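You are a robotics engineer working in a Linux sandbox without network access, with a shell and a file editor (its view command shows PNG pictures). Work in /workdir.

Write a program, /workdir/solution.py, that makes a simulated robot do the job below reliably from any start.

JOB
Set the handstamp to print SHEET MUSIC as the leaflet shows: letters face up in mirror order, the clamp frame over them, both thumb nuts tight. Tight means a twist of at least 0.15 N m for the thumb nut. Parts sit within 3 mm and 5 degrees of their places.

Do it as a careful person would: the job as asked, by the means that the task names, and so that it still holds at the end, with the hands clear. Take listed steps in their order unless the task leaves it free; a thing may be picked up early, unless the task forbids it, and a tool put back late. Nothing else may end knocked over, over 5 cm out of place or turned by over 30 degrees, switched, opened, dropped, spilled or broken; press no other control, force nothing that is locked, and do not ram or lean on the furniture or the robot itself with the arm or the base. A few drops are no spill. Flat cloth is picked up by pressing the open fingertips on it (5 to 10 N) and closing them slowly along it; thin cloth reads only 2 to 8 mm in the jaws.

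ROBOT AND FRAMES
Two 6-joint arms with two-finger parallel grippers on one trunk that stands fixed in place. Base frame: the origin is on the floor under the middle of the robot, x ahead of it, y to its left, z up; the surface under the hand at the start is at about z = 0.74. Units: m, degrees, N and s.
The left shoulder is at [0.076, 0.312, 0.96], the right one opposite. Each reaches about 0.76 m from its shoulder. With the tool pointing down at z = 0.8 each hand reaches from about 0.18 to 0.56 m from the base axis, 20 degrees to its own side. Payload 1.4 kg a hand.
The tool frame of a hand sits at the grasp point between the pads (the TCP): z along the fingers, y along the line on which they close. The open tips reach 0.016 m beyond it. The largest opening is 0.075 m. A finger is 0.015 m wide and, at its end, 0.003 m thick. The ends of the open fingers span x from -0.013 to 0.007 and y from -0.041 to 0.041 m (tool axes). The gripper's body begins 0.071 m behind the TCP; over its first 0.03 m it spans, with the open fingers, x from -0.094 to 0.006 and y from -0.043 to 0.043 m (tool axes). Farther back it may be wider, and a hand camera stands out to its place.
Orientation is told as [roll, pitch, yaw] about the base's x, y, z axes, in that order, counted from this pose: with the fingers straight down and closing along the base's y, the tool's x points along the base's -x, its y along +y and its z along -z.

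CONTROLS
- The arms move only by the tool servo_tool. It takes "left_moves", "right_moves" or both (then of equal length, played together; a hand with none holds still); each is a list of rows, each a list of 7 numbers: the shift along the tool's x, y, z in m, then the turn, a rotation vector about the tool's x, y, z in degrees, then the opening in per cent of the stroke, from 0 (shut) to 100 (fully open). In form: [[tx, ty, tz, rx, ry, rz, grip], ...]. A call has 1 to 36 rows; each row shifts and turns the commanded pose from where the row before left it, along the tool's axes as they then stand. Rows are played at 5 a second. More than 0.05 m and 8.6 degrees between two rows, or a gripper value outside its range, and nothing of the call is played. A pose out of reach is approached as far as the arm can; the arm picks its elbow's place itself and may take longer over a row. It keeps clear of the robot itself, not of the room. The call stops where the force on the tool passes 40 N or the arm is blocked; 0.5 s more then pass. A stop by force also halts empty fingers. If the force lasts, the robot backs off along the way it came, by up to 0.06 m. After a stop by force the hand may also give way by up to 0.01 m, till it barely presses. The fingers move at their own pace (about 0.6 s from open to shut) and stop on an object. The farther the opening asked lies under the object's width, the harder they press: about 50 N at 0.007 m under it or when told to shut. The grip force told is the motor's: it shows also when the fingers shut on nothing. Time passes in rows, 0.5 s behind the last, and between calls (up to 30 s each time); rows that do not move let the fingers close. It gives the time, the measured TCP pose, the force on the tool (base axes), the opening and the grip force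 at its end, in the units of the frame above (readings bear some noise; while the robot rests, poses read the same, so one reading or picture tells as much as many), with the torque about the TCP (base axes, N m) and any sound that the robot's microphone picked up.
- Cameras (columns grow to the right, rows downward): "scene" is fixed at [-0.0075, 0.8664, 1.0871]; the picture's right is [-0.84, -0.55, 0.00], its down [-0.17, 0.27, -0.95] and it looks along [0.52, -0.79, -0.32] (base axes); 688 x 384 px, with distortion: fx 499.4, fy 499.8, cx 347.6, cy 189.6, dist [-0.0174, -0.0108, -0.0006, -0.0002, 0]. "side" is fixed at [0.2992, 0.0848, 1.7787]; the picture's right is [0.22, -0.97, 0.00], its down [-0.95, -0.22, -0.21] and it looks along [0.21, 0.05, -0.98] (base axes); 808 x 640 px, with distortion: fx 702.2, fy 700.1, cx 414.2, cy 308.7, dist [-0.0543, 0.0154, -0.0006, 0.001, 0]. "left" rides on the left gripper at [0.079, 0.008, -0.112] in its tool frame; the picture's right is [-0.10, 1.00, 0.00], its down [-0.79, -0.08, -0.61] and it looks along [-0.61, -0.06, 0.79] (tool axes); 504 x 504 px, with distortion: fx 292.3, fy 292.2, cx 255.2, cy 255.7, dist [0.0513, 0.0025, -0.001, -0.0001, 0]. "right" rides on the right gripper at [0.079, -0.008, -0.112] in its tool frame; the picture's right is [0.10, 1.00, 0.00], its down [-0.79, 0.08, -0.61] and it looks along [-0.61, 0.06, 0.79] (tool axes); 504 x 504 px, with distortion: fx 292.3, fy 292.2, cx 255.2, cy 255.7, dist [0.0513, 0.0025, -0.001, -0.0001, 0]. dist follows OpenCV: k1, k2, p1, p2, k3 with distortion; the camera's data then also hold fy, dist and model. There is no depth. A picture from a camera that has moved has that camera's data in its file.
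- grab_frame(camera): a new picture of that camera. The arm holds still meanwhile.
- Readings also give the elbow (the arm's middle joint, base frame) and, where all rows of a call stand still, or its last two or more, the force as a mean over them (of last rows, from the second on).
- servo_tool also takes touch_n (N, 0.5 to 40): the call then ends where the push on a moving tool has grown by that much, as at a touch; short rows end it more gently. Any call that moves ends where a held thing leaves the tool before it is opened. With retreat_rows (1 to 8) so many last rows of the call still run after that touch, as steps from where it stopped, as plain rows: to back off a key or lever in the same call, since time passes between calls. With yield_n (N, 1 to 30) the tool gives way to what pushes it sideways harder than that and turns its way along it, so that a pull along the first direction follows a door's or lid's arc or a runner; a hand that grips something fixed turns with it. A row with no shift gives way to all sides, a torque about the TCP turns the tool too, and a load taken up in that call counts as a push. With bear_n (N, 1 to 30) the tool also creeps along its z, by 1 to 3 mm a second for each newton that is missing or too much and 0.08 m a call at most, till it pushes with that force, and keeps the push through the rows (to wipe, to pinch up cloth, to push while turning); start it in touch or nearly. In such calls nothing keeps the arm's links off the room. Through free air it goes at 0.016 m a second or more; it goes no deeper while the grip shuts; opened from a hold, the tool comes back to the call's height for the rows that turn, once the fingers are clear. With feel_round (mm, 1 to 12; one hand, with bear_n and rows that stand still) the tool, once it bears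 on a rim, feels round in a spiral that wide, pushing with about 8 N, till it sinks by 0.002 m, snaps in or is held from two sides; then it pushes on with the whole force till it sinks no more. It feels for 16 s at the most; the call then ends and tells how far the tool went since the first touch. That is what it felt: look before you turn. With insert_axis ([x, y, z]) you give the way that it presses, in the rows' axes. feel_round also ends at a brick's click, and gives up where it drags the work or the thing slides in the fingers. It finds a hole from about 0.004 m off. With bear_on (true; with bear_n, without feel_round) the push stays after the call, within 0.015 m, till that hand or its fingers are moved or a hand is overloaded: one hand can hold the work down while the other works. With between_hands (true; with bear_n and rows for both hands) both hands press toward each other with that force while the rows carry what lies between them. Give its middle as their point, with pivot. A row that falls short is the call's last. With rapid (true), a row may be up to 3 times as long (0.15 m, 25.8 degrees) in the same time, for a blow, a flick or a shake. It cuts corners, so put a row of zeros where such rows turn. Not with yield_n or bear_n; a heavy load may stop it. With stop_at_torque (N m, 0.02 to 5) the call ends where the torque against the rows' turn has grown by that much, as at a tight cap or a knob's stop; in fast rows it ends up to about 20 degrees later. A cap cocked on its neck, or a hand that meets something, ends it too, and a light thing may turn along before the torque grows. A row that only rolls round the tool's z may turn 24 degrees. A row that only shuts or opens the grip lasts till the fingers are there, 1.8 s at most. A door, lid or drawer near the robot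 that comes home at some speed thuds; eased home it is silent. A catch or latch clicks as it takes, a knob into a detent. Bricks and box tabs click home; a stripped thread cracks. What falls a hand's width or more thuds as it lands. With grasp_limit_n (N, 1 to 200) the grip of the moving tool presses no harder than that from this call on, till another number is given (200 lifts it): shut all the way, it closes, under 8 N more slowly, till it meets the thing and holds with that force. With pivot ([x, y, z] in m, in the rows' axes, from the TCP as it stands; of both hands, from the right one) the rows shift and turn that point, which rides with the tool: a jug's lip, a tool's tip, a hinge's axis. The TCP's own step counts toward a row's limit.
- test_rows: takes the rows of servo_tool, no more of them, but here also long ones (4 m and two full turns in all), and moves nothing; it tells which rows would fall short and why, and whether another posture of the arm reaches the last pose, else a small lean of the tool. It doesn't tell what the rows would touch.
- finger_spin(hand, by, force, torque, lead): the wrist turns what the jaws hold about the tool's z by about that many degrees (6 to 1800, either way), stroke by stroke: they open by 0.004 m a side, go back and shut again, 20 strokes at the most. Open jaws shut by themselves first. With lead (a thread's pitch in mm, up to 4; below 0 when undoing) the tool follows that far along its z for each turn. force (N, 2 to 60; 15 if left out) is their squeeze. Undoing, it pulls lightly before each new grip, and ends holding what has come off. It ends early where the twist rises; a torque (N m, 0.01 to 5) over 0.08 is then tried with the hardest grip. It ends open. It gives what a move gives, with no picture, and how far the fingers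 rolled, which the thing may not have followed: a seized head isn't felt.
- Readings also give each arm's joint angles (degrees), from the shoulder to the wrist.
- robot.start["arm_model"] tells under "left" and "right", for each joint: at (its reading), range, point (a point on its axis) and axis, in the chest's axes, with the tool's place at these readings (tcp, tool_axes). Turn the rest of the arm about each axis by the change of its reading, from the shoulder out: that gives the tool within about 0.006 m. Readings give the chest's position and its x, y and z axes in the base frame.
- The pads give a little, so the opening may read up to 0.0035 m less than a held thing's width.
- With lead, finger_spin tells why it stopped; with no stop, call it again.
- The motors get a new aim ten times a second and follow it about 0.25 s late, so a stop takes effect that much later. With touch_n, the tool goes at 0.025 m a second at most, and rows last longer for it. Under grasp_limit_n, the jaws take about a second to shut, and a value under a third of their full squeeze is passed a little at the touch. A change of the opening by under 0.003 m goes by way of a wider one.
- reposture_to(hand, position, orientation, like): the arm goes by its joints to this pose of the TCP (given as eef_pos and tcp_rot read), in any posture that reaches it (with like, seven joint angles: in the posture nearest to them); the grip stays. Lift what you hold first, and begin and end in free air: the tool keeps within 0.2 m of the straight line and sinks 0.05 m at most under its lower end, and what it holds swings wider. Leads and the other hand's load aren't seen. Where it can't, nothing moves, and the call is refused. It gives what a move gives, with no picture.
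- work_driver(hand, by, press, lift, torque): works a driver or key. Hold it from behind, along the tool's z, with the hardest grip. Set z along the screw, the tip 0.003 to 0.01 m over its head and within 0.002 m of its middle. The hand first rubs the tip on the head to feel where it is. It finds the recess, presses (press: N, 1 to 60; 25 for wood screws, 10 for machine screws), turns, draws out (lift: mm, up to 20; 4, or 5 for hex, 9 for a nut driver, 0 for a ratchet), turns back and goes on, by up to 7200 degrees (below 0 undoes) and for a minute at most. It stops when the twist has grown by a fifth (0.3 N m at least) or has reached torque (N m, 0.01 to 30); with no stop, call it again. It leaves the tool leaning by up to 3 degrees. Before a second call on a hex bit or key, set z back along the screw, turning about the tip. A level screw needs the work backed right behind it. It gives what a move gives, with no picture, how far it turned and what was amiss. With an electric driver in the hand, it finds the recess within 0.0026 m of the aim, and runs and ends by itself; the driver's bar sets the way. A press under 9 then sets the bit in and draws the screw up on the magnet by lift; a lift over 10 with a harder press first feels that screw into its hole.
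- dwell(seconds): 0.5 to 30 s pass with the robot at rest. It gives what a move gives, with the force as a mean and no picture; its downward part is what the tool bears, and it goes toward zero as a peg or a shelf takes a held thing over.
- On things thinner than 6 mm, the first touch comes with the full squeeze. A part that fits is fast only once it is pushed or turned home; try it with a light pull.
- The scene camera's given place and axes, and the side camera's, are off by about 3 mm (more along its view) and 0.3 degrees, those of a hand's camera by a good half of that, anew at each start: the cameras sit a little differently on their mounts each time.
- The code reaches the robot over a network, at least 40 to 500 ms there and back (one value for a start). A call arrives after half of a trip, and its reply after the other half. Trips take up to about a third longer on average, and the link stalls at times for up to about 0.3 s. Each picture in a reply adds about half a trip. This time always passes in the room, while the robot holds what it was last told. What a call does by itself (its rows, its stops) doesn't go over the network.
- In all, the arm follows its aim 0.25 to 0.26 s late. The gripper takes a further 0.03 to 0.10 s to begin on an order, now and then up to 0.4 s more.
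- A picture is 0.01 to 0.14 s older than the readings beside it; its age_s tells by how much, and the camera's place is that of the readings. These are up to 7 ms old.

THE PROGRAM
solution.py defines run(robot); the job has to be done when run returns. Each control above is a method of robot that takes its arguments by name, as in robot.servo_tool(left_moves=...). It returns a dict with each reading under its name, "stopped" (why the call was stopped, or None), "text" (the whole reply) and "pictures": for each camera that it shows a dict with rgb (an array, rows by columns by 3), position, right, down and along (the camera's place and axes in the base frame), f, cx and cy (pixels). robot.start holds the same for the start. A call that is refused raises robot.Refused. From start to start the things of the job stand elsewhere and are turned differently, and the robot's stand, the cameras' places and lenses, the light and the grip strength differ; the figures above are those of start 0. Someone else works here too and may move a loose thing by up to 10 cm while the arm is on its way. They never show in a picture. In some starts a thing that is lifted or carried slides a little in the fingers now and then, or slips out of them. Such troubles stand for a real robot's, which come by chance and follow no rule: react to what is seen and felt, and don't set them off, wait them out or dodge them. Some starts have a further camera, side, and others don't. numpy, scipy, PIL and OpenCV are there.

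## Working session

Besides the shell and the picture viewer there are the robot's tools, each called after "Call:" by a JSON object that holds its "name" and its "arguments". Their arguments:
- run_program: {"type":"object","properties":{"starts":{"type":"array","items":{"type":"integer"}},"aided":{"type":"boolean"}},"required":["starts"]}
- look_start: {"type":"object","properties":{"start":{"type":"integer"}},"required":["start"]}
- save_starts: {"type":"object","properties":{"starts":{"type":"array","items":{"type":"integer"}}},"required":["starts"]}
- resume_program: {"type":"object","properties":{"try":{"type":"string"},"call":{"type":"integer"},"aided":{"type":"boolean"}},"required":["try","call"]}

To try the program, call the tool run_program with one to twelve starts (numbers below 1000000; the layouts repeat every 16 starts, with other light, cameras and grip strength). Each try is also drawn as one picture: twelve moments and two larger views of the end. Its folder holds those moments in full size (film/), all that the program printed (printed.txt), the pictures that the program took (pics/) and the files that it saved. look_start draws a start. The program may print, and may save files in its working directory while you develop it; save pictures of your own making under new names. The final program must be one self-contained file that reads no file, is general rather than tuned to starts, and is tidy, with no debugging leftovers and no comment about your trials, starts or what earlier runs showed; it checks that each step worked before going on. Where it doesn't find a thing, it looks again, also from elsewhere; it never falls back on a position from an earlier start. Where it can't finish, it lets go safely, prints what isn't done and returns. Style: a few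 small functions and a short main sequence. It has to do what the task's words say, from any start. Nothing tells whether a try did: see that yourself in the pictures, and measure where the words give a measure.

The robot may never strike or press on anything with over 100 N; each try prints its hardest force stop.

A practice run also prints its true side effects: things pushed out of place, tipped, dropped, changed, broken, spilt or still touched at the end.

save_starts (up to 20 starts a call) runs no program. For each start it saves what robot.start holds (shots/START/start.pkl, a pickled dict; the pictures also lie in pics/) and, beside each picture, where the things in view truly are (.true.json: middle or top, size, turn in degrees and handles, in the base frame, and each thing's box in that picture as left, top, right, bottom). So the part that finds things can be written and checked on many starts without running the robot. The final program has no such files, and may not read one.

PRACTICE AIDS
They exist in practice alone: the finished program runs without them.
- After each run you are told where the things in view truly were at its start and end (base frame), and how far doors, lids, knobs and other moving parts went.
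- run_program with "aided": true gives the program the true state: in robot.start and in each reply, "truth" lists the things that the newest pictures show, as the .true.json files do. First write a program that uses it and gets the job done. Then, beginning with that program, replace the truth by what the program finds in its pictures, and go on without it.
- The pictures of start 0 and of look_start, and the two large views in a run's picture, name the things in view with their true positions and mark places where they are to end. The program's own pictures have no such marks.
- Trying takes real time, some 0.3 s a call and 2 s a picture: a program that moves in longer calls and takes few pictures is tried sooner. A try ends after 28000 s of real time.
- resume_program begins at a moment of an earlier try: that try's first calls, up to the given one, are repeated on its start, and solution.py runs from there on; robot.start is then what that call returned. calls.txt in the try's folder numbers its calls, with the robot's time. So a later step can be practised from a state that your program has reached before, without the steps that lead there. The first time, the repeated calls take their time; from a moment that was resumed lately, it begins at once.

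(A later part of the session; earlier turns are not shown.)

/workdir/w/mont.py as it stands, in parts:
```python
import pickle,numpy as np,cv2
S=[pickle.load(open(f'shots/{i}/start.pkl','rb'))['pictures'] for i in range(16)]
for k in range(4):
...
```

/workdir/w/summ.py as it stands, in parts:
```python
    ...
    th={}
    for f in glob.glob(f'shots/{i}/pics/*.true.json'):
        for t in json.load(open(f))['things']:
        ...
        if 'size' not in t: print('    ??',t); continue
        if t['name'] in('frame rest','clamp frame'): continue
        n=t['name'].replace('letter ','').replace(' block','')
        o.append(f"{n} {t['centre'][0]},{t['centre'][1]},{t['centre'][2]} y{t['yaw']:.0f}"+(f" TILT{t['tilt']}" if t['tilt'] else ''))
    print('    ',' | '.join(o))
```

View /workdir/w/a.png

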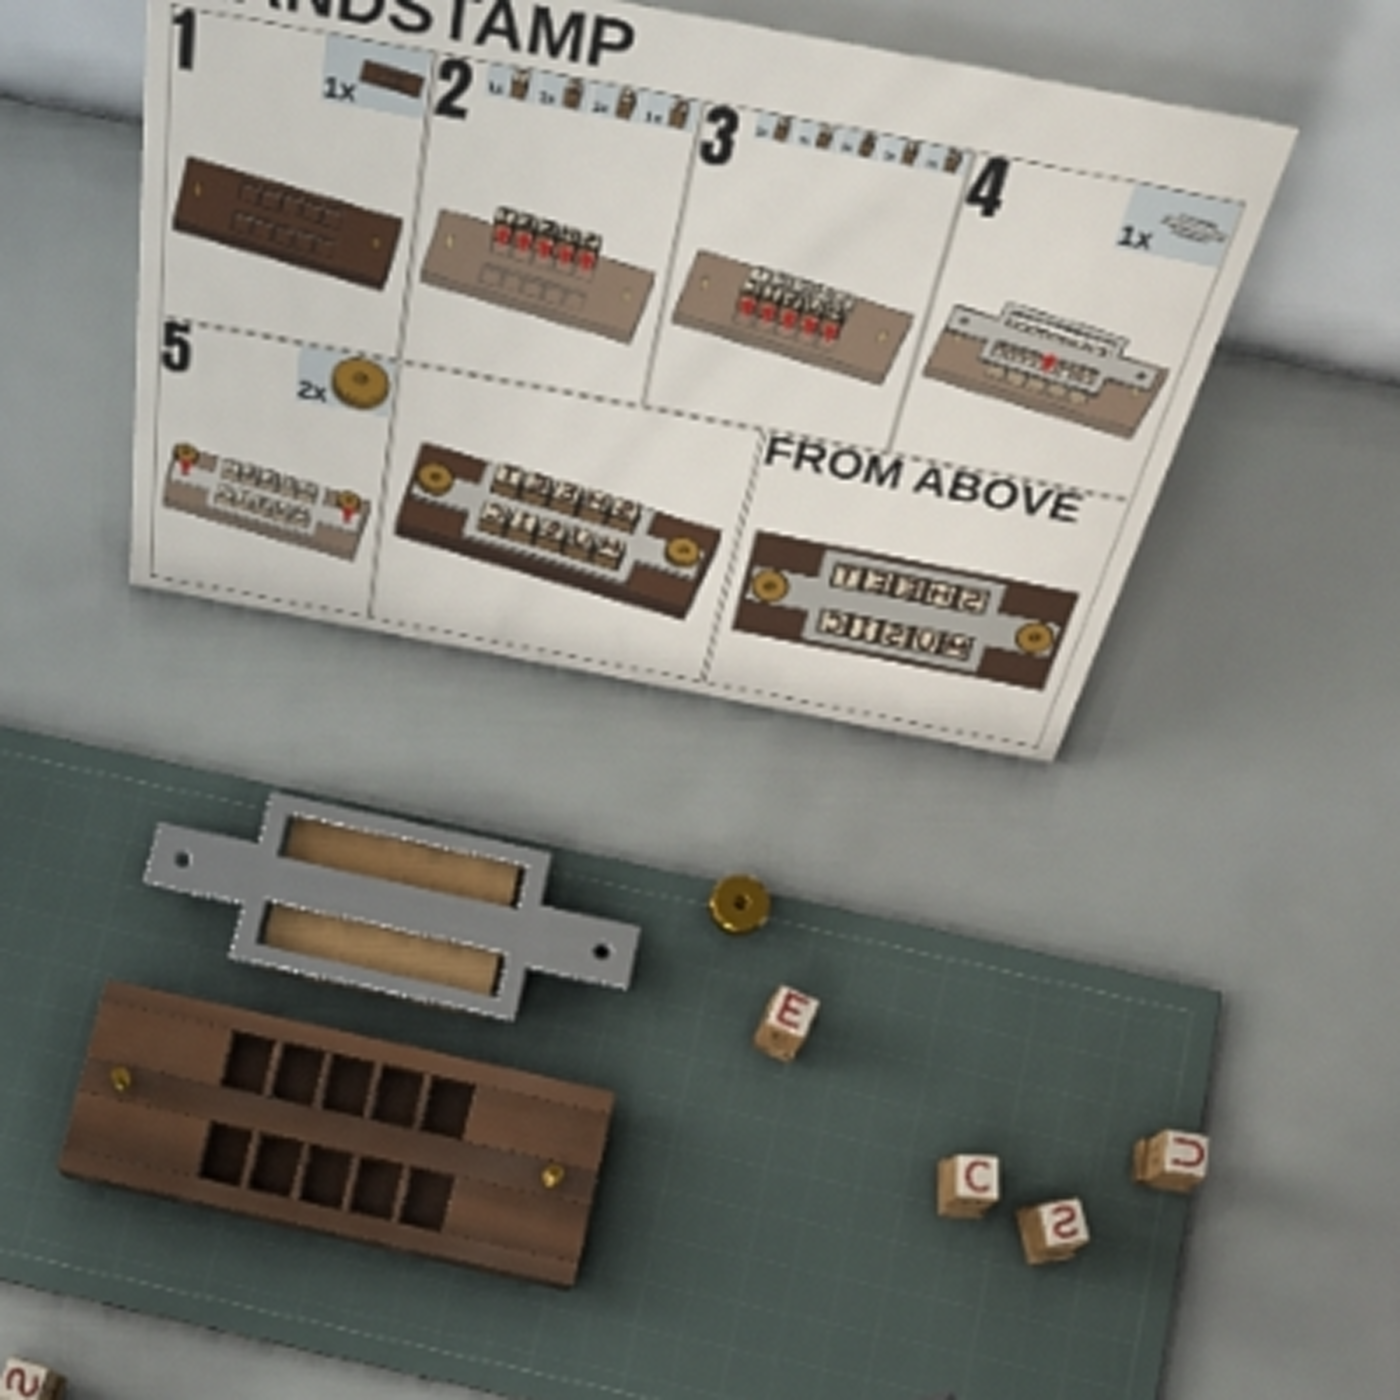

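View /workdir/w/side1.png

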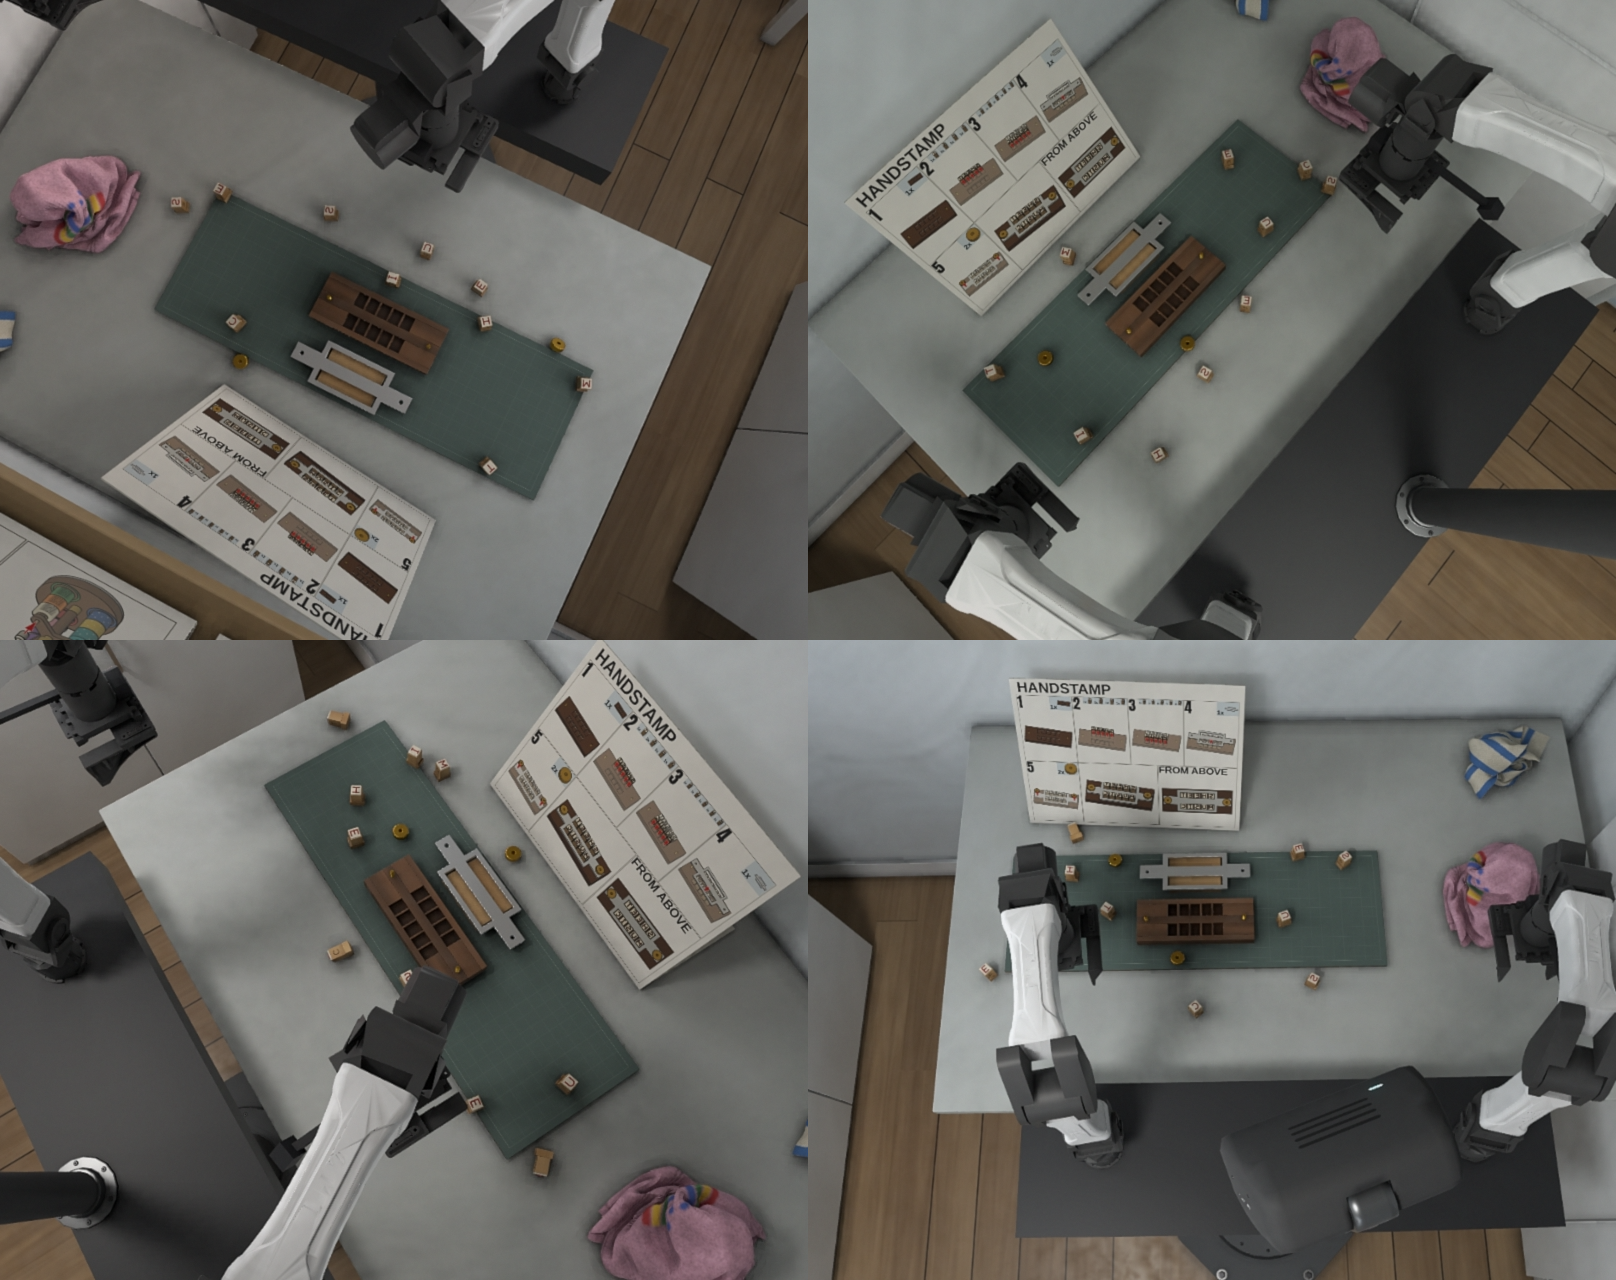

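Call:
{"name": "look_start", "arguments": {"start": 6}}

```text
t: 0.0
left_eef_pos: [0.2404, 0.492, 0.9682]
left_tcp_rot: [0.8, 0.1, 0.0]
left_ft_force: [-0.5, 0.8, 0.4]
left_moment: [-0.02, 0.03, -0.02]
left_opening: 0.0751
left_grasp_force: 0.1
left_joint angles: [-40.3, 4.7, 0.0, 102.4, 72.5, 90.7, -40.2]
left_elbow: [0.091, 0.3279, 1.2232]
right_eef_pos: [0.3139, -0.1097, 0.9694]
right_tcp_rot: [0.4, 0.1, 0.2]
right_ft_force: [-0.3, 0.6, -0.8]
right_moment: [0.01, 0.03, -0.03]
right_opening: 0.0749
right_grasp_force: 0.1
right_joint angles: [32.4, 17.9, 0.0, 86.2, 75.7, 89.7, 32.2]
right_elbow: [0.1437, -0.2455, 1.2119]
chest position: [0.0001, 0.0001, 0.9601]
chest axes: [[1.0, -0.0004, 0.0], [0.0004, 1.0, 0.0], [0.0, 0.0, 1.0]]
pictures: runs/002_start6/pics/000_scene.png, runs/002_start6/pics/000_right.png, runs/002_start6/pics/000_left.png, runs/002_start6/pics/000_side.png
```

Call:
{"name": "save_starts", "arguments": {"starts": [16,17,18,19,20,21,22,23,24,25,26,27,28,29,30,31,1000,1001,55555,777777]}}

```text
shots/16: start.pkl, pics/000_scene.true.json, pics/000_right.true.json, pics/000_left.true.json, pics/000_side.true.json
shots/17: start.pkl, pics/000_scene.true.json, pics/000_right.true.json, pics/000_left.true.json, pics/000_side.true.json
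shots/18: start.pkl, pics/000_scene.true.json, pics/000_right.true.json, pics/000_left.true.json, pics/000_side.true.json
shots/19: start.pkl, pics/000_scene.true.json, pics/000_right.true.json, pics/000_left.true.json, pics/000_side.true.json
shots/20: start.pkl, pics/000_scene.true.json, pics/000_right.true.json, pics/000_left.true.json, pics/000_side.true.json
shots/21: start.pkl, pics/000_scene.true.json, pics/000_right.true.json, pics/000_left.true.json, pics/000_side.true.json
shots/22: start.pkl, pics/000_scene.true.json, pics/000_right.true.json, pics/000_left.true.json, pics/000_side.true.json
shots/23: start.pkl, pics/000_scene.true.json, pics/000_right.true.json, pics/000_left.true.json, pics/000_side.true.json
shots/24: start.pkl, pics/000_scene.true.json, pics/000_right.true.json, pics/000_left.true.json, pics/000_side.true.json
shots/25: start.pkl, pics/000_scene.true.json, pics/000_right.true.json, pics/000_left.true.json, pics/000_side.true.json
shots/26: start.pkl, pics/000_scene.true.json, pics/000_right.true.json, pics/000_left.true.json, pics/000_side.true.json
shots/27: start.pkl, pics/000_scene.true.json, pics/000_right.true.json, pics/000_left.true.json, pics/000_side.true.json
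shots/28: start.pkl, pics/000_scene.true.json, pics/000_right.true.json, pics/000_left.true.json, pics/000_side.true.json
shots/29: start.pkl, pics/000_scene.true.json, pics/000_right.true.json, pics/000_left.true.json, pics/000_side.true.json
shots/30: start.pkl, pics/000_scene.true.json, pics/000_right.true.json, pics/000_left.true.json, pics/000_side.true.json
shots/31: start.pkl, pics/000_scene.true.json, pics/000_right.true.json, pics/000_left.true.json, pics/000_side.true.json
shots/1000: start.pkl, pics/000_scene.true.json, pics/000_right.true.json, pics/000_left.true.json, pics/000_side.true.json
shots/1001: start.pkl, pics/000_scene.true.json, pics/000_right.true.json, pics/000_left.true.json, pics/000_side.true.json
shots/55555: start.pkl, pics/000_scene.true.json, pics/000_right.true.json, pics/000_left.true.json, pics/000_side.true.json
shots/777777: start.pkl, pics/000_scene.true.json, pics/000_right.true.json, pics/000_left.true.json, pics/000_side.true.json
```

View /workdir/runs/002_start6/pics/000_side.png

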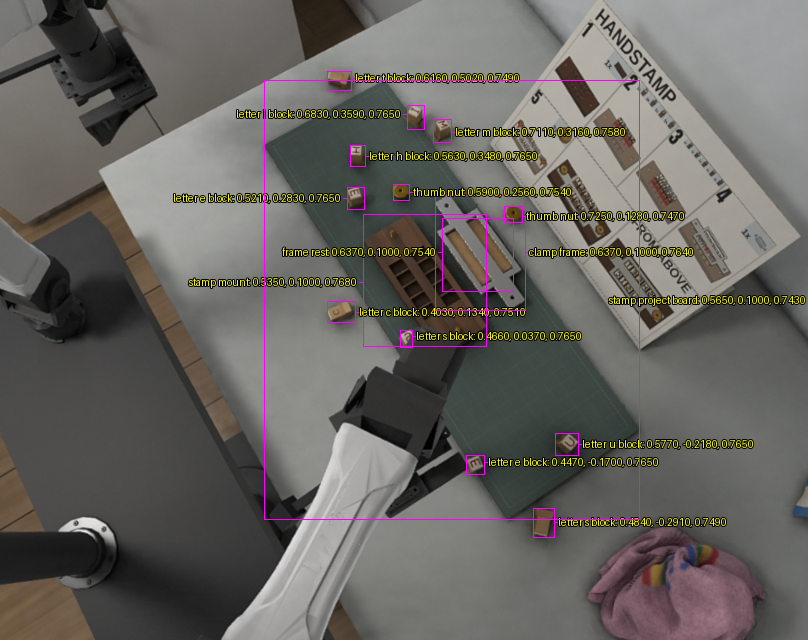

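```bash
cd /workdir; cat > w/summ2.py <<'E'
import pickle,json,glob,numpy as np,sys
for i in sys.argv[1:]:
    s=pickle.load(open(f'shots/{i}/start.pkl','rb'))
    P=s['pictures']
    print('==',i,list(P), 'L',s['left_eef_pos'],'R',s['right_eef_pos'], P['side']['position'],P['scene']['position'],P['left']['f'],P['left']['cx'],P['left']['rgb'].shape, P['left']['dist'])
    th={}
    for f in glob.glob(f'shots/{i}/pics/*.true.json'):
        for t in json.load(open(f))['things']:
            th[(t['name'],tuple(t.get('centre',t.get('top',[]))))]=t
    o=[]
    for k,t in sorted(th.items()):
        if 'size' not in t: continue
        if t['name'] in('frame rest','clamp frame'): continue
        n=t['name'].replace('letter ','').replace(' block','')
        o.append(f"{n} {t['centre'][0]},{t['centre'][1]},{t['centre'][2]} y{t['yaw']:.0f}"+(f" TILT{t['tilt']}" if t['tilt'] else ''))
    print('    ',' | '.join(o))
E
python3 w/summ2.py 0 16 1 17 8 24 1000 1001 55555 777777
```

```text
== 0 ['scene', 'right', 'left', 'side'] L [0.2571, 0.4717, 0.9954] R [0.2617, -0.0826, 1.0095] [0.2992 0.0848 1.7787] [-0.0075  0.8664  1.0871] 292.3 255.2 (504, 504, 3) [ 0.0513  0.0025 -0.001  -0.0001  0.    ]
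     c 0.523,-0.113,0.765 y100 | e 0.519,0.431,0.765 y-180 | e 0.575,-0.025,0.765 y79 | h 0.585,0.402,0.765 y119 | i 0.346,0.425,0.751 y83 TILT97 | m 0.348,0.508,0.749 y7 TILT90 | s 0.353,0.251,0.758 y176 | s 0.512,-0.151,0.765 y113 | t 0.31,0.15,0.758 y62 | u 0.552,-0.196,0.765 y3 | stamp mount 0.485,0.15,0.768 y-90 | stamp project board 0.515,0.15,0.743 y-90 | thumb nut 0.354,0.047,0.747 y-29 | thumb nut 0.623,0.004,0.754 y38
== 16 ['scene', 'right', 'left', 'side'] L [0.2557, 0.4697, 0.9674] R [0.2595, -0.0799, 1.0177] [0.2968 0.0191 1.7699] [-0.2203  1.1435  1.124 ] 292.3 255.2 (504, 504, 3) [ 0.0513  0.0025 -0.001  -0.0001  0.    ]
     c 0.523,-0.113,0.765 y100 | e 0.519,0.431,0.765 y-180 | e 0.575,-0.025,0.765 y79 | h 0.585,0.402,0.765 y119 | i 0.346,0.425,0.751 y83 TILT97 | m 0.348,0.508,0.749 y7 TILT90 | s 0.353,0.251,0.758 y176 | s 0.512,-0.151,0.765 y113 | t 0.31,0.15,0.758 y62 | u 0.552,-0.196,0.765 y3 | stamp mount 0.485,0.15,0.768 y-90 | stamp project board 0.515,0.15,0.743 y-90 | thumb nut 0.354,0.047,0.747 y-29 | thumb nut 0.623,0.004,0.754 y38
== 1 ['scene', 'right', 'left', 'side'] L [0.2928, 0.4136, 0.9662] R [0.2873, -0.1703, 0.9921] [ 0.3065 -0.1938  1.7956] [-0.0172 -0.6819  1.2776] 292.3 255.2 (504, 504, 3) [ 0.0513  0.0025 -0.001  -0.0001  0.    ]
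     c 0.501,-0.146,0.765 y-35 | e 0.378,-0.035,0.758 y10 | e 0.707,-0.005,0.758 y106 | h 0.524,0.247,0.765 y-23 | i 0.371,0.194,0.758 y88 | m 0.396,0.277,0.758 y-44 | s 0.342,0.037,0.758 y118 | s 0.648,-0.316,0.765 y-177 | t 0.623,0.335,0.765 y88 | u 0.574,-0.258,0.765 y118 | stamp mount 0.535,0.0,0.768 y-90 | stamp project board 0.565,0.0,0.743 y-90 | thumb nut 0.507,-0.355,0.754 y75 | thumb nut 0.517,0.366,0.751 y-169 TILT48
== 17 ['scene', 'right', 'left', 'side'] L [0.2933, 0.4134, 0.9893] R [0.3281, -0.2186, 0.969] [ 0.1455 -0.1466  2.1364] [0.7919 1.1274 1.3762] 292.3 255.2 (504, 504, 3) [ 0.0513  0.0025 -0.001  -0.0001  0.    ]
     c 0.501,-0.146,0.765 y-35 | e 0.378,-0.035,0.758 y10 | e 0.707,-0.005,0.758 y106 | h 0.524,0.247,0.765 y-23 | i 0.371,0.194,0.758 y88 | m 0.396,0.277,0.758 y-44 | s 0.342,0.037,0.758 y118 | s 0.648,-0.316,0.765 y-177 | t 0.623,0.335,0.765 y88 | u 0.574,-0.258,0.765 y118 | stamp mount 0.535,0.0,0.768 y-90 | stamp project board 0.565,0.0,0.743 y-90 | thumb nut 0.507,-0.355,0.754 y75 | thumb nut 0.517,0.366,0.751 y-169 TILT48
== 8 ['scene', 'right', 'left', 'side'] L [0.2834, 0.4378, 0.9676] R [0.3475, -0.1856, 0.9687] [0.2912 0.2241 1.7884] [0.4792 0.9173 1.1331] 292.3 255.2 (504, 504, 3) [ 0.0513  0.0025 -0.001  -0.0001  0.    ]
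     c 0.449,-0.221,0.765 y11 | e 0.472,0.297,0.765 y32 | e 0.71,-0.009,0.758 y-56 | h 0.495,0.198,0.765 y58 | i 0.605,0.267,0.765 y174 | m 0.584,0.403,0.765 y60 | s 0.384,0.129,0.758 y20 | s 0.517,-0.336,0.749 y-78 TILT90 | t 0.659,0.345,0.765 y7 | u 0.712,0.076,0.758 y133 | stamp mount 0.535,0.05,0.768 y-90 | stamp project board 0.565,0.05,0.743 y-90 | thumb nut 0.439,0.239,0.751 y113 TILT50 | thumb nut 0.554,-0.307,0.754 y-4
== 24 ['scene', 'right', 'left', 'side'] L [0.2811, 0.4346, 0.9672] R [0.3186, -0.2316, 0.9987] [0.2337 0.0973 1.7907] [-0.2604  1.0207  1.1291] 292.3 255.2 (504, 504, 3) [ 0.0513  0.0025 -0.001  -0.0001  0.    ]
     c 0.449,-0.221,0.765 y11 | e 0.472,0.297,0.765 y32 | e 0.71,-0.009,0.758 y-56 | h 0.495,0.198,0.765 y58 | i 0.605,0.267,0.765 y174 | m 0.584,0.403,0.765 y60 | s 0.384,0.129,0.758 y20 | s 0.517,-0.336,0.749 y-78 TILT90 | t 0.659,0.345,0.765 y7 | u 0.712,0.076,0.758 y133 | stamp mount 0.535,0.05,0.768 y-90 | thumb nut 0.439,0.239,0.751 y113 TILT50 | thumb nut 0.554,-0.307,0.754 y-4
== 1000 ['scene', 'right', 'left', 'side'] L [0.283, 0.4382, 0.9675] R [0.3381, -0.203, 0.9693] [0.2875 0.1516 1.8003] [0.6322 0.8886 1.1958] 292.3 255.2 (504, 504, 3) [ 0.0513  0.0025 -0.001  -0.0001  0.    ]
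     c 0.449,-0.221,0.765 y11 | e 0.472,0.297,0.765 y32 | e 0.71,-0.009,0.758 y-56 | h 0.495,0.198,0.765 y58 | i 0.605,0.267,0.765 y174 | m 0.584,0.403,0.765 y60 | s 0.384,0.129,0.758 y20 | s 0.517,-0.336,0.749 y-78 TILT90 | t 0.659,0.345,0.765 y7 | u 0.712,0.076,0.758 y133 | stamp mount 0.535,0.05,0.768 y-90 | stamp project board 0.565,0.05,0.743 y-90 | thumb nut 0.439,0.239,0.751 y113 TILT50 | thumb nut 0.554,-0.307,0.754 y-4
== 1001 ['scene', 'right', 'left', 'side'] L [0.2886, 0.4241, 0.9673] R [0.2915, -0.161, 0.9905] [0.2912 0.1034 1.8011] [0.7657 0.8862 1.0911] 292.3 255.2 (504, 504, 3) [ 0.0513  0.0025 -0.001  -0.0001  0.    ]
     c 0.412,-0.234,0.765 y-93 | e 0.422,-0.089,0.765 y-122 | e 0.619,0.191,0.765 y45 | h 0.36,0.342,0.758 y66 | i 0.476,0.274,0.765 y-18 | m 0.527,0.448,0.749 y97 TILT90 | s 0.492,-0.288,0.765 y-137 | s 0.586,-0.278,0.765 y-161 | t 0.516,0.278,0.765 y125 | u 0.671,-0.212,0.758 y-88 | stamp mount 0.485,0.05,0.768 y-90 | stamp project board 0.515,0.05,0.743 y-90 | thumb nut 0.401,0.118,0.754 y-151 | thumb nut 0.543,-0.097,0.754 y123
== 55555 ['scene', 'right', 'left', 'side'] L [0.2684, 0.4522, 1.0053] R [0.3448, -0.1929, 0.9689] [0.1618 0.2812 1.7497] [-0.1795  1.1298  1.2456] 292.3 255.2 (504, 504, 3) [ 0.0513  0.0025 -0.001  -0.0001  0.    ]
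     c 0.385,0.064,0.758 y-177 | e 0.28,0.245,0.758 y156 | e 0.628,-0.095,0.765 y25 | h 0.452,0.444,0.765 y63 | i 0.343,0.361,0.758 y161 | m 0.409,0.182,0.765 y59 | s 0.535,-0.057,0.765 y-102 | s 0.574,-0.231,0.765 y-141 | t 0.432,0.382,0.765 y172 | u 0.521,-0.259,0.765 y-176 | stamp mount 0.485,0.1,0.768 y-90 | stamp project board 0.515,0.1,0.743 y-90 | thumb nut 0.235,-0.203,0.747 y-84 | thumb nut 0.562,0.241,0.754 y115
== 777777 ['scene', 'right', 'left', 'side'] L [0.2921, 0.4132, 0.9664] R [0.3368, -0.2046, 0.9691] [ 0.2716 -0.1639  1.7968] [0.0335 1.1927 1.1089] 292.3 255.2 (504, 504, 3) [ 0.0513  0.0025 -0.001  -0.0001  0.    ]
     address label 0.476,0.355,0.605 y-90 | c 0.501,-0.146,0.765 y-35 | e 0.378,-0.035,0.758 y10 | e 0.707,-0.005,0.758 y106 | h 0.524,0.247,0.765 y-23 | i 0.371,0.194,0.758 y88 | m 0.396,0.277,0.758 y-44 | s 0.342,0.037,0.758 y118 | s 0.648,-0.316,0.765 y-177 | t 0.623,0.335,0.765 y88 | u 0.574,-0.258,0.765 y118 | stamp mount 0.535,0.0,0.768 y-90 | stamp project board 0.565,0.0,0.743 y-90 | thumb nut 0.507,-0.355,0.754 y75 | thumb nut 0.517,0.366,0.751 y-169 TILT48
```

```bash
cd /workdir; cat > solution.py <<'E'
import numpy as np, pickle, os, sys, time
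from scipy.spatial.transform import Rotation as Rot
R0=np.diag([-1.,1,-1])
def rpy(r): return Rot.from_euler('xyz',r,degrees=True).as_matrix()@R0
LOG=[]
def run(robot):
    print(os.getcwd(), os.listdir('.'), os.path.exists('/workdir/w'), os.cpu_count())
    print([a for a in dir(robot) if not a.startswith('_')])
    st={'r':robot.start}
    def pose(h): return np.array(st['r'][h+'_eef_pos']), rpy(st['r'][h+'_tcp_rot'])
    def show(r,h):
        print(r['t'],r[h+'_eef_pos'],r[h+'_tcp_rot'],r[h+'_ft_force'],r[h+'_joint angles'],r['stopped'],list(r['pictures']))
    def go(h,p,R,g=100):
        p0,Ra=pose(h)
        w=Rot.from_matrix(Ra.T@R).as_rotvec()
        n=int(max(np.linalg.norm(p-p0)/0.03,np.degrees(np.linalg.norm(w))/6,1))+1
        rows=[]
        for i in range(n):
            Ri=Ra@Rot.from_rotvec(w*i/n).as_matrix()
            rows.append([*(Ri.T@(p-p0)/n),*np.degrees(w/n),g])
        r=robot.servo_tool(**{h+'_moves':[[float(v) for v in x] for x in rows]}); st['r']=r
        print('want',p,Rot.from_matrix(R@R0).as_euler('xyz',degrees=True).round(1)); show(r,h); return r
    def pic(h):
        r=robot.grab_frame(camera=h); LOG.append(r); return r
    h='left'
    r=go(h,np.array([0.40,0.30,0.90]),rpy([0,-20,0])); print(r['text'])
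    for k in range(3):
        r=robot.servo_tool(left_moves=[[0,0,0,0,0,0,100]]); st['r']=r; show(r,h)
    r=pic(h); print(r['text']); print(r.keys())
    for p,o in [([0.46,0.17,0.84],[0,-20,0]),([0.47,0.17,0.83],[0,0,-90]),([0.56,0.17,0.83],[0,-30,0]),([0.54,0.43,0.81],[0,-20,0]),([0.37,0.44,0.80],[0,0,0]),([0.36,0.50,0.80],[0,10,0]),([0.37,0.25,0.81],[0,0,0]),([0.36,0.05,0.80],[0,0,-30])]:
        go(h,np.array(p)+[0,0,0.04],rpy(o))
        go(h,np.array(p),rpy(o)); pic(h)
        go(h,np.array(p)+[0,0,0.04],rpy(o))
    r=robot.test_rows(left_moves=[[-0.5,0,0,0,0,0,100]]); print(r['text'], r.keys())
    pickle.dump(LOG,open('log.pkl','wb'))
E
```

```text
(no output)
```

Call:
{"name": "run_program", "arguments": {"starts": [0], "aided": true}}

```text
start 0: the program ran to its end; ended at 43 s after 38 calls; force stops 0; side effects: none; picture: runs/004_start0/film.png
truly, at the start (base frame, m): letter s block middle [0.512, -0.151, 0.765], turned 113.0 degrees; letter h block middle [0.585, 0.402, 0.765], turned 119.0 degrees; letter e block middle [0.575, -0.025, 0.765], turned 79.0 degrees; letter e block middle [0.519, 0.431, 0.765], turned -180.0 degrees; letter t block middle [0.31, 0.15, 0.758], turned 62.0 degrees; letter m block middle [0.348, 0.508, 0.749], turned 7.0 degrees; letter u block middle [0.552, -0.196, 0.765], turned 3.0 degrees; letter s block middle [0.353, 0.251, 0.758], turned 176.0 degrees; letter i block middle [0.346, 0.425, 0.751], turned 83.0 degrees; letter c block middle [0.523, -0.113, 0.765], turned 100.0 degrees; clamp frame middle [0.587, 0.15, 0.764], turned -90.0 degrees; thumb nut middle [0.354, 0.047, 0.747], turned -29.0 degrees; thumb nut middle [0.623, 0.004, 0.754], turned 38.0 degrees; stamp mount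 middle [0.485, 0.15, 0.768], turned -90.0 degrees; stamp project board middle [0.515, 0.15, 0.743], turned -90.0 degrees
truly, at the end (base frame, m): letter s block middle [0.512, -0.151, 0.765], turned 113.0 degrees; letter h block middle [0.585, 0.402, 0.765], turned 119.0 degrees; letter e block middle [0.575, -0.025, 0.765], turned 79.0 degrees; letter e block middle [0.519, 0.431, 0.765], turned -180.0 degrees; letter t block middle [0.31, 0.15, 0.758], turned 62.0 degrees; letter m block middle [0.348, 0.508, 0.749], turned 7.0 degrees; letter u block middle [0.552, -0.196, 0.765], turned 3.0 degrees; letter s block middle [0.353, 0.251, 0.758], turned 176.0 degrees; letter i block middle [0.346, 0.425, 0.751], turned 83.0 degrees; letter c block middle [0.523, -0.113, 0.765], turned 100.0 degrees; clamp frame middle [0.587, 0.15, 0.764], turned -90.0 degrees; thumb nut middle [0.354, 0.047, 0.747], turned -29.0 degrees; thumb nut middle [0.623, 0.004, 0.754], turned 38.0 degrees; stamp mount middle [0.485, 0.15, 0.768], turned -90.0 degrees; stamp project board middle [0.515, 0.15, 0.743], turned -90.0 degrees; frame rest middle [0.587, 0.15, 0.754], turned -90.0 degrees
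   0.]
23.9 [0.5416, 0.4291, 0.8562] [0.0, -20.9, 0.3] [2.2, 0.5, -0.6] [-15.5, 45.4, 0.0, 69.5, 44.9, 84.6, -14.3] None []
want [0.54 0.43 0.81] [  0. -20.   0.]
24.9 [0.5415, 0.4286, 0.8114] [-0.1, -19.7, 0.1] [4.9, 1.4, 1.1] [-15.4, 49.4, 0.0, 72.6, 38.9, 84.8, -14.5] None []
want [0.54 0.43 0.85] [  0. -20.   0.]
26.2 [0.538, 0.4301, 0.8404] [-0.2, -19.1, -0.1] [-0.7, 0.0, -1.1] [-15.7, 47.3, 0.0, 69.5, 44.8, 84.7, -15.0] None []
want [0.37 0.44 0.84] [0. 0. 0.]
28.0 [0.3749, 0.4403, 0.8411] [-0.1, -0.9, 0.1] [5.9, 3.0, -0.7] [-21.6, 30.3, 0.0, 98.3, 50.7, 89.6, -21.5] None []
want [0.37 0.44 0.8 ] [0. 0. 0.]
29.0 [0.3679, 0.4412, 0.8048] [0.1, -0.1, -0.1] [-0.8, -1.0, 2.0] [-21.8, 33.4, 0.0, 102.7, 43.7, 90.1, -22.0] None []
want [0.37 0.44 0.84] [0. 0. 0.]
30.3 [0.3667, 0.4395, 0.8347] [-0.1, 0.4, -0.2] [1.3, 0.7, -2.3] [-21.7, 30.4, 0.0, 100.0, 50.1, 90.0, -21.8] None []
want [0.36 0.5  0.84] [ 0. 10.  0.]
31.5 [0.3608, 0.4989, 0.8449] [0.1, 9.6, 0.3] [-7.7, -4.7, 0.0] [-28.2, 41.4, 0.0, 81.6, 65.5, 94.5, -27.5] None []
want [0.36 0.5  0.8 ] [ 0. 10.  0.]
32.5 [0.3604, 0.5014, 0.8017] [0.2, 9.9, 0.0] [0.2, -0.4, 0.1] [-28.3, 45.7, 0.0, 84.8, 58.2, 94.8, -28.0] None []
want [0.36 0.5  0.84] [ 0. 10.  0.]
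33.8 [0.3576, 0.4999, 0.834] [-0.4, 10.8, -0.1] [-1.1, -0.9, -1.2] [-28.4, 43.0, 0.0, 81.9, 64.8, 94.8, -28.0] None []
want [0.37 0.25 0.85] [0. 0. 0.]
36.3 [0.3707, 0.2521, 0.851] [0.3, 0.3, 0.0] [6.3, -1.8, -0.6] [7.8, 25.0, 0.0, 104.2, 51.1, 90.2, 7.8] None []
want [0.37 0.25 0.81] [0. 0. 0.]
37.3 [0.3737, 0.2497, 0.8143] [0.1, -0.8, -0.1] [-0.9, 0.6, 2.6] [8.2, 28.5, 0.0, 108.1, 42.6, 90.2, 8.1] None []
want [0.37 0.25 0.85] [0. 0. 0.]
38.6 [0.3677, 0.249, 0.8445] [0.1, 0.2, -0.2] [-0.3, 0.3, -2.1] [8.3, 25.0, 0.0, 105.8, 49.4, 90.1, 8.2] None []
want [0.36 0.05 0.84] [  0.   0. -30.]
40.6 [0.3621, 0.05, 0.8434] [-0.4, -0.1, -29.3] [-6.3, 6.1, -0.1] [38.4, 41.2, 0.0, 79.9, 58.7, 89.6, 9.1] None []
want [0.36 0.05 0.8 ] [  0.   0. -30.]
41.6 [0.3609, 0.0492, 0.8028] [0.0, -0.2, -30.0] [1.7, -1.6, 1.3] [38.8, 44.5, 0.0, 83.8, 51.5, 90.0, 8.8] None []
want [0.36 0.05 0.84] [  0.   0. -30.]
42.8 [0.3579, 0.0514, 0.8339] [0.1, 0.4, -30.2] [-0.9, 0.1, -1.1] [38.9, 41.6, 0.0, 81.6, 57.3, 90.0, 8.7] None []
left hand would fall short: row 1 (row 1: joint 4 at its end (1 is at the shoulder); short by 0.409 m and 0.0 degrees; no clear posture reaches the last pose from here) dict_keys(['stopped', 'text', 'left hand would fall short', 'truth', 'pictures'])
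```

```bash
cd /workdir; ls -R runs/004_start0 | head -60; head -c 5000 runs/004_start0/printed.txt; head runs/004_start0/calls.txt
```

```text
runs/004_start0:
calls.txt
film
film.png
log.pkl
pics
printed.txt
solution.py

runs/004_start0/film:
00_0s.png
01_5s.png
02_5s.png
03_13s.png
04_19s.png
05_25s.png
06_25s.png
07_30s.png
08_36s.png
09_42s.png
10_42s.png
11_43s.png

runs/004_start0/pics:
000_left.json
000_left.png
000_right.json
000_right.png
000_scene.json
000_scene.png
000_side.json
000_side.png
005_left.json
005_left.png
009_left.json
009_left.png
014_left.json
014_left.png
019_left.json
019_left.png
024_left.json
024_left.png
028_left.json
028_left.png
033_left.json
033_left.png
038_left.json
038_left.png
043_left.json
043_left.png
/workdir/runs/004_start0 ['.link', 'solution.py', 'printed.txt', 'pics'] True 2
['Refused', 'start']
want [0.4 0.3 0.9] [  0. -20.   0.]
2.4 [0.3989, 0.3008, 0.9021] [-0.2, -20.3, -0.2] [-1.7, 0.9, 1.7] [-0.3, 8.1, 0.0, 113.8, 37.8, 89.7, -0.4] None []
t: 2.4
left_eef_pos: [0.3989, 0.3008, 0.9021]
left_tcp_rot: [-0.2, -20.3, -0.2]
left_ft_force: [-1.7, 0.9, 1.7]
left_moment: [0.04, 0.03, -0.08]
left_opening: 0.075
left_grasp_force: 0.0
left_joint angles: [-0.3, 8.1, 0.0, 113.8, 37.8, 89.7, -0.4]
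left_elbow: [0.118, 0.2979, 1.2219]
right_eef_pos: [0.2618, -0.0827, 1.0095]
right_tcp_rot: [-0.2, -0.2, 0.1]
right_ft_force: [0.2, -0.7, -0.7]
right_moment: [0.05, -0.03, -0.01]
right_opening: 0.075
right_grasp_force: 0.0
right_joint angles: [41.7, 12.7, 0.0, 83.6, 83.7, 90.3, 41.6]
right_elbow: [0.1198, -0.2515, 1.2181]
left joints allow a turn about the tool's z of: [120.0, -120.0]
chest position: [-0.0, 0.0002, 0.96]
chest axes: [[1.0, 0.0, 0.0], [0.0, 1.0, 0.0], [0.0, 0.0, 1.0]]
3.3 [0.3989, 0.3007, 0.9021] [-0.2, -20.3, -0.2] [0.1, 0.7, 0.9] [-0.3, 8.1, 0.0, 113.8, 37.8, 89.6, -0.4] None []
4.1 [0.3988, 0.3007, 0.9021] [-0.2, -20.3, -0.2] [0.2, 1.0, 1.0] [-0.3, 8.1, 0.0, 113.8, 37.8, 89.6, -0.4] None []
4.9 [0.3988, 0.3007, 0.902] [-0.2, -20.3, -0.2] [0.3, 0.9, -0.3] [-0.3, 8.1, 0.0, 113.8, 37.8, 89.6, -0.4] None []
taken
dict_keys(['stopped', 'text', 'taken', 'truth', 'pictures'])
want [0.46 0.17 0.88] [  0. -20.   0.]
6.8 [0.4602, 0.1706, 0.8786] [0.2, -20.0, 0.3] [-5.4, 2.7, -1.0] [18.7, 27.3, 0.0, 93.7, 40.1, 96.5, 17.9] None []
want [0.46 0.17 0.84] [  0. -20.   0.]
7.9 [0.4619, 0.1699, 0.8422] [-0.2, -19.8, 0.1] [1.7, -0.7, 2.7] [18.5, 30.6, 0.0, 97.5, 33.1, 96.1, 17.6] None []
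want [0.46 0.17 0.88] [  0. -20.   0.]
9.1 [0.4592, 0.1709, 0.8742] [0.3, -19.5, -0.1] [0.0, 0.0, -2.6] [18.7, 27.8, 0.0, 93.9, 39.9, 96.4, 17.6] None []
want [0.47 0.17 0.87] [  0.   0. -90.]
13.0 [0.4699, 0.1683, 0.8728] [0.6, -0.4, -89.7] [-1.4, 0.8, 1.4] [23.2, 41.4, 0.0, 72.5, 65.3, 89.9, -66.6] None []
want [0.47 0.17 0.83] [  0.   0. -90.]
14.0 [0.4718, 0.1695, 0.8327] [-0.1, 0.1, -90.0] [-0.3, -0.2, 0.8] [23.0, 45.0, 0.0, 75.8, 59.4, 90.1, -67.0] None []
want [0.47 0.17 0.87] [  0.   0. -90.]
15.3 [0.4685, 0.1713, 0.8633] [-0.4, 0.3, -90.3] [-1.2, 0.0, -2.2] [23.0, 42.6, 0.0, 72.9, 65.1, 90.1, -67.3] None []
want [0.56 0.17 0.87] [  0. -30.   0.]
19.2 [0.5583, 0.1671, 0.8726] [-0.4, -29.7, -0.3] [3.1, -1.4, 0.9] [16.1, 40.5, 0.0, 76.3, 34.3, 97.4, 13.8] None []
want [0.56 0.17 0.83] [  0. -30.   0.]
20.2 [0.5621, 0.1695, 0.8349] [-0.1, -30.8, 0.0] [0.7, -0.3, 1.2] [16.0, 43.1, 0.0, 81.2, 25.9, 98.0, 13.8] None []
want [0.56 0.17 0.87] [  0. -30.   0.]
21.5 [0.5571, 0.1726, 0.8616] [0.5, -29.5, 0.0] [-0.4, 1.1, -1.9] [15.9, 40.9, 0.0, 78.2, 32.4, 98.2, 13.9] None []
want [0.54 0.43 0.85] [  0. -20.   0.]
23.9 [0.5416, 0.4291, 0.8562] [0.0, -20.9, 0.3] [2.2, 0.5, -0.6] [-15.5, 45.4, 0.0, 69.5, 44.9, 84.6, -14.3] None []
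want [0.54 0.43 0.81] [  0. -20.   0.]
24.9 [0.5415, 0.4286, 0.8114] [-0.1, -19.7, 0.1] [4.9, 1.4, 1.1] [-15.4, 49.4, 0.0, 72.6, 38.9, 84.8, -14.5] None []
want [0.54 0.43 0.85] [  0. -20.   0.]
26.2 [0.538, 0.4301, 0.8404] [-0.2, -19.1, -0.1] [-0.7, 0.0, -1.1] [-15.7, 47.3, 0.0, 69.5, 44.8, 84.7, -15.0] None []
want [0.37 0.44 0.84] [0. 0. 0.]
28.0 [0.3749, 0.4403, 0.8411] [-0.1, -0.9, 0.1] [5.9, 3.0, -0.7] [-21.6, 30.3, 0.0, 98.3, 50.7, 89.6, -21.5] None []
want [0.37 0.44 0.8 ] [0. 0. 0.]
29.0 [0.3679, 0.4412, 0.8048] [0.1, -0.1, -0.1] [-0.8, -1.0, 2.0] [-21.8, 33.4, 0.0, 102.7, 43.7, 90.1, -22.0] None []
want [0.37 0.44 0.84] [0. 0. 0.]
30.3 [0.3667, 0.4395, 0.8347] [-0.1, 0.4, -0.2] [1.3, 0.7, -2.3] [-21.7, 30.4, 0.0, 100.0, 50.1, 90.0, -21.8] None []
want [0.36 0.5  0.84] [ 0. 10.  0.]
31.5 [0.3608, 0.4989, 0.8449] [0.1, 9.6, 0.3] [-7.7, -4.7, 0.0] [-28.2, 41.4, 0.0, 81.6, 65.5, 94.5, -27.5] None []
want [0.36 0.5  0.8 ] [ 0. 10.  0.]
32.5 [0.3604, 0.5014, 0.8017] [0.2, 9.9, 0.0] [0.2, -0.4, 0.1] [-28.3, 45.7, 0.0, 84.8, 58.2, 94.8, -28.0] None []
want [0.36 0.5  0.84] [ 0. 10.  0.]
33.8 [0.3576, 0.4999, 0.834] [-0.4, 10.8, -0.1] [-1.1, -0.9, -1.2] [-28.4, 43.0, 0.0, 81.9, 64.8, 94.8, -28.0] None []
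want [0.37 0.25 0.85] [0. 0. 0.]
36.3 [0.3707, 0.2521, 0.851] [0.3, 0.3, 0.0] [6.3, -1.8, -0.6] [7.8, 25.0, 0.0, 104.2, 51.1, 90.2, 7.8] None []
want [0.37 0.25 0.81] [0. 0. 0.]
37.3 [0.3737, 0.2497, 0.8143] [0.1, -0.8, -0.1] [-0.9, 0.6, 2.6] [8.2, 28.5, 0.0, 108.1, 42.6, 90.2, 8.1] None []
want [0.37 0.25 0.85] [0. 0. 0.]
38.6 [0.3677, 0.249, 0.8445] [0.1, 0.2, -0.2] [-0.3, 0.3, -2.1] [8.3, 25.0, 0.0, 105.8, 49.4, 90.1, 8.2] None []
want [0.36 0.05 0.84] [  0.   0. -30.]
40.6 [0.3621, 0.05, 0.8434] [-0.4, -0.1, -29.3] [-6.3, 6.1, -0.1] [38.4, 41.2, 0.0, 79.9, 58.7, 89.6, 9.1] None []
want [0.36 0.05 0.8 ] [  0.   0. -30.]
41.6 [0.3609, 0.0492, 0.8028] [0.0, -0.2, -30.0] [1.7, -1.6, 1.3] [38.8, 44.5, 0.0, 83.8, 51.5, 90.0, 8.8] None []
want [0.36 0.05 0.84] [  0.   0. -30.]
42.8 [0.3579, 0.0514, 0.8339] [0.11 2.4 s servo_tool
2 3.3 s servo_tool
3 4.1 s servo_tool
4 4.9 s servo_tool
5 5.1 s grab_frame
6 6.8 s servo_tool
7 7.9 s servo_tool
8 8.0 s grab_frame
9 9.1 s servo_tool
10 13.0 s servo_tool
```

```bash
cd /workdir; cat > w/m.py <<'E'
import sys,cv2,numpy as np
# usage: m.py out ncol scale files...
out=sys.argv[1]; nc=int(sys.argv[2]); sc=float(sys.argv[3])
ims=[]
for f in sys.argv[4:]:
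    im=cv2.resize(cv2.imread(f),None,fx=sc,fy=sc,interpolation=cv2.INTER_CUBIC if sc>1 else cv2.INTER_AREA)
    cv2.putText(im,f.split('/')[-1],(5,15),0,0.5,(0,255,255),1); ims.append(im)
H=max(i.shape[0] for i in ims);W=max(i.shape[1] for i in ims)
ims=[cv2.copyMakeBorder(i,0,H-i.shape[0],0,W-i.shape[1],0) for i in ims]
while len(ims)%nc: ims.append(ims[0]*0)
cv2.imwrite(out,np.vstack([np.hstack(ims[i:i+nc]) for i in range(0,len(ims),nc)]))
E
python3 w/m.py w/a.png 3 1 runs/004_start0/pics/0{05,09,14,19,24,28,33,38,43}_left.png
```

```text
(no output)
```

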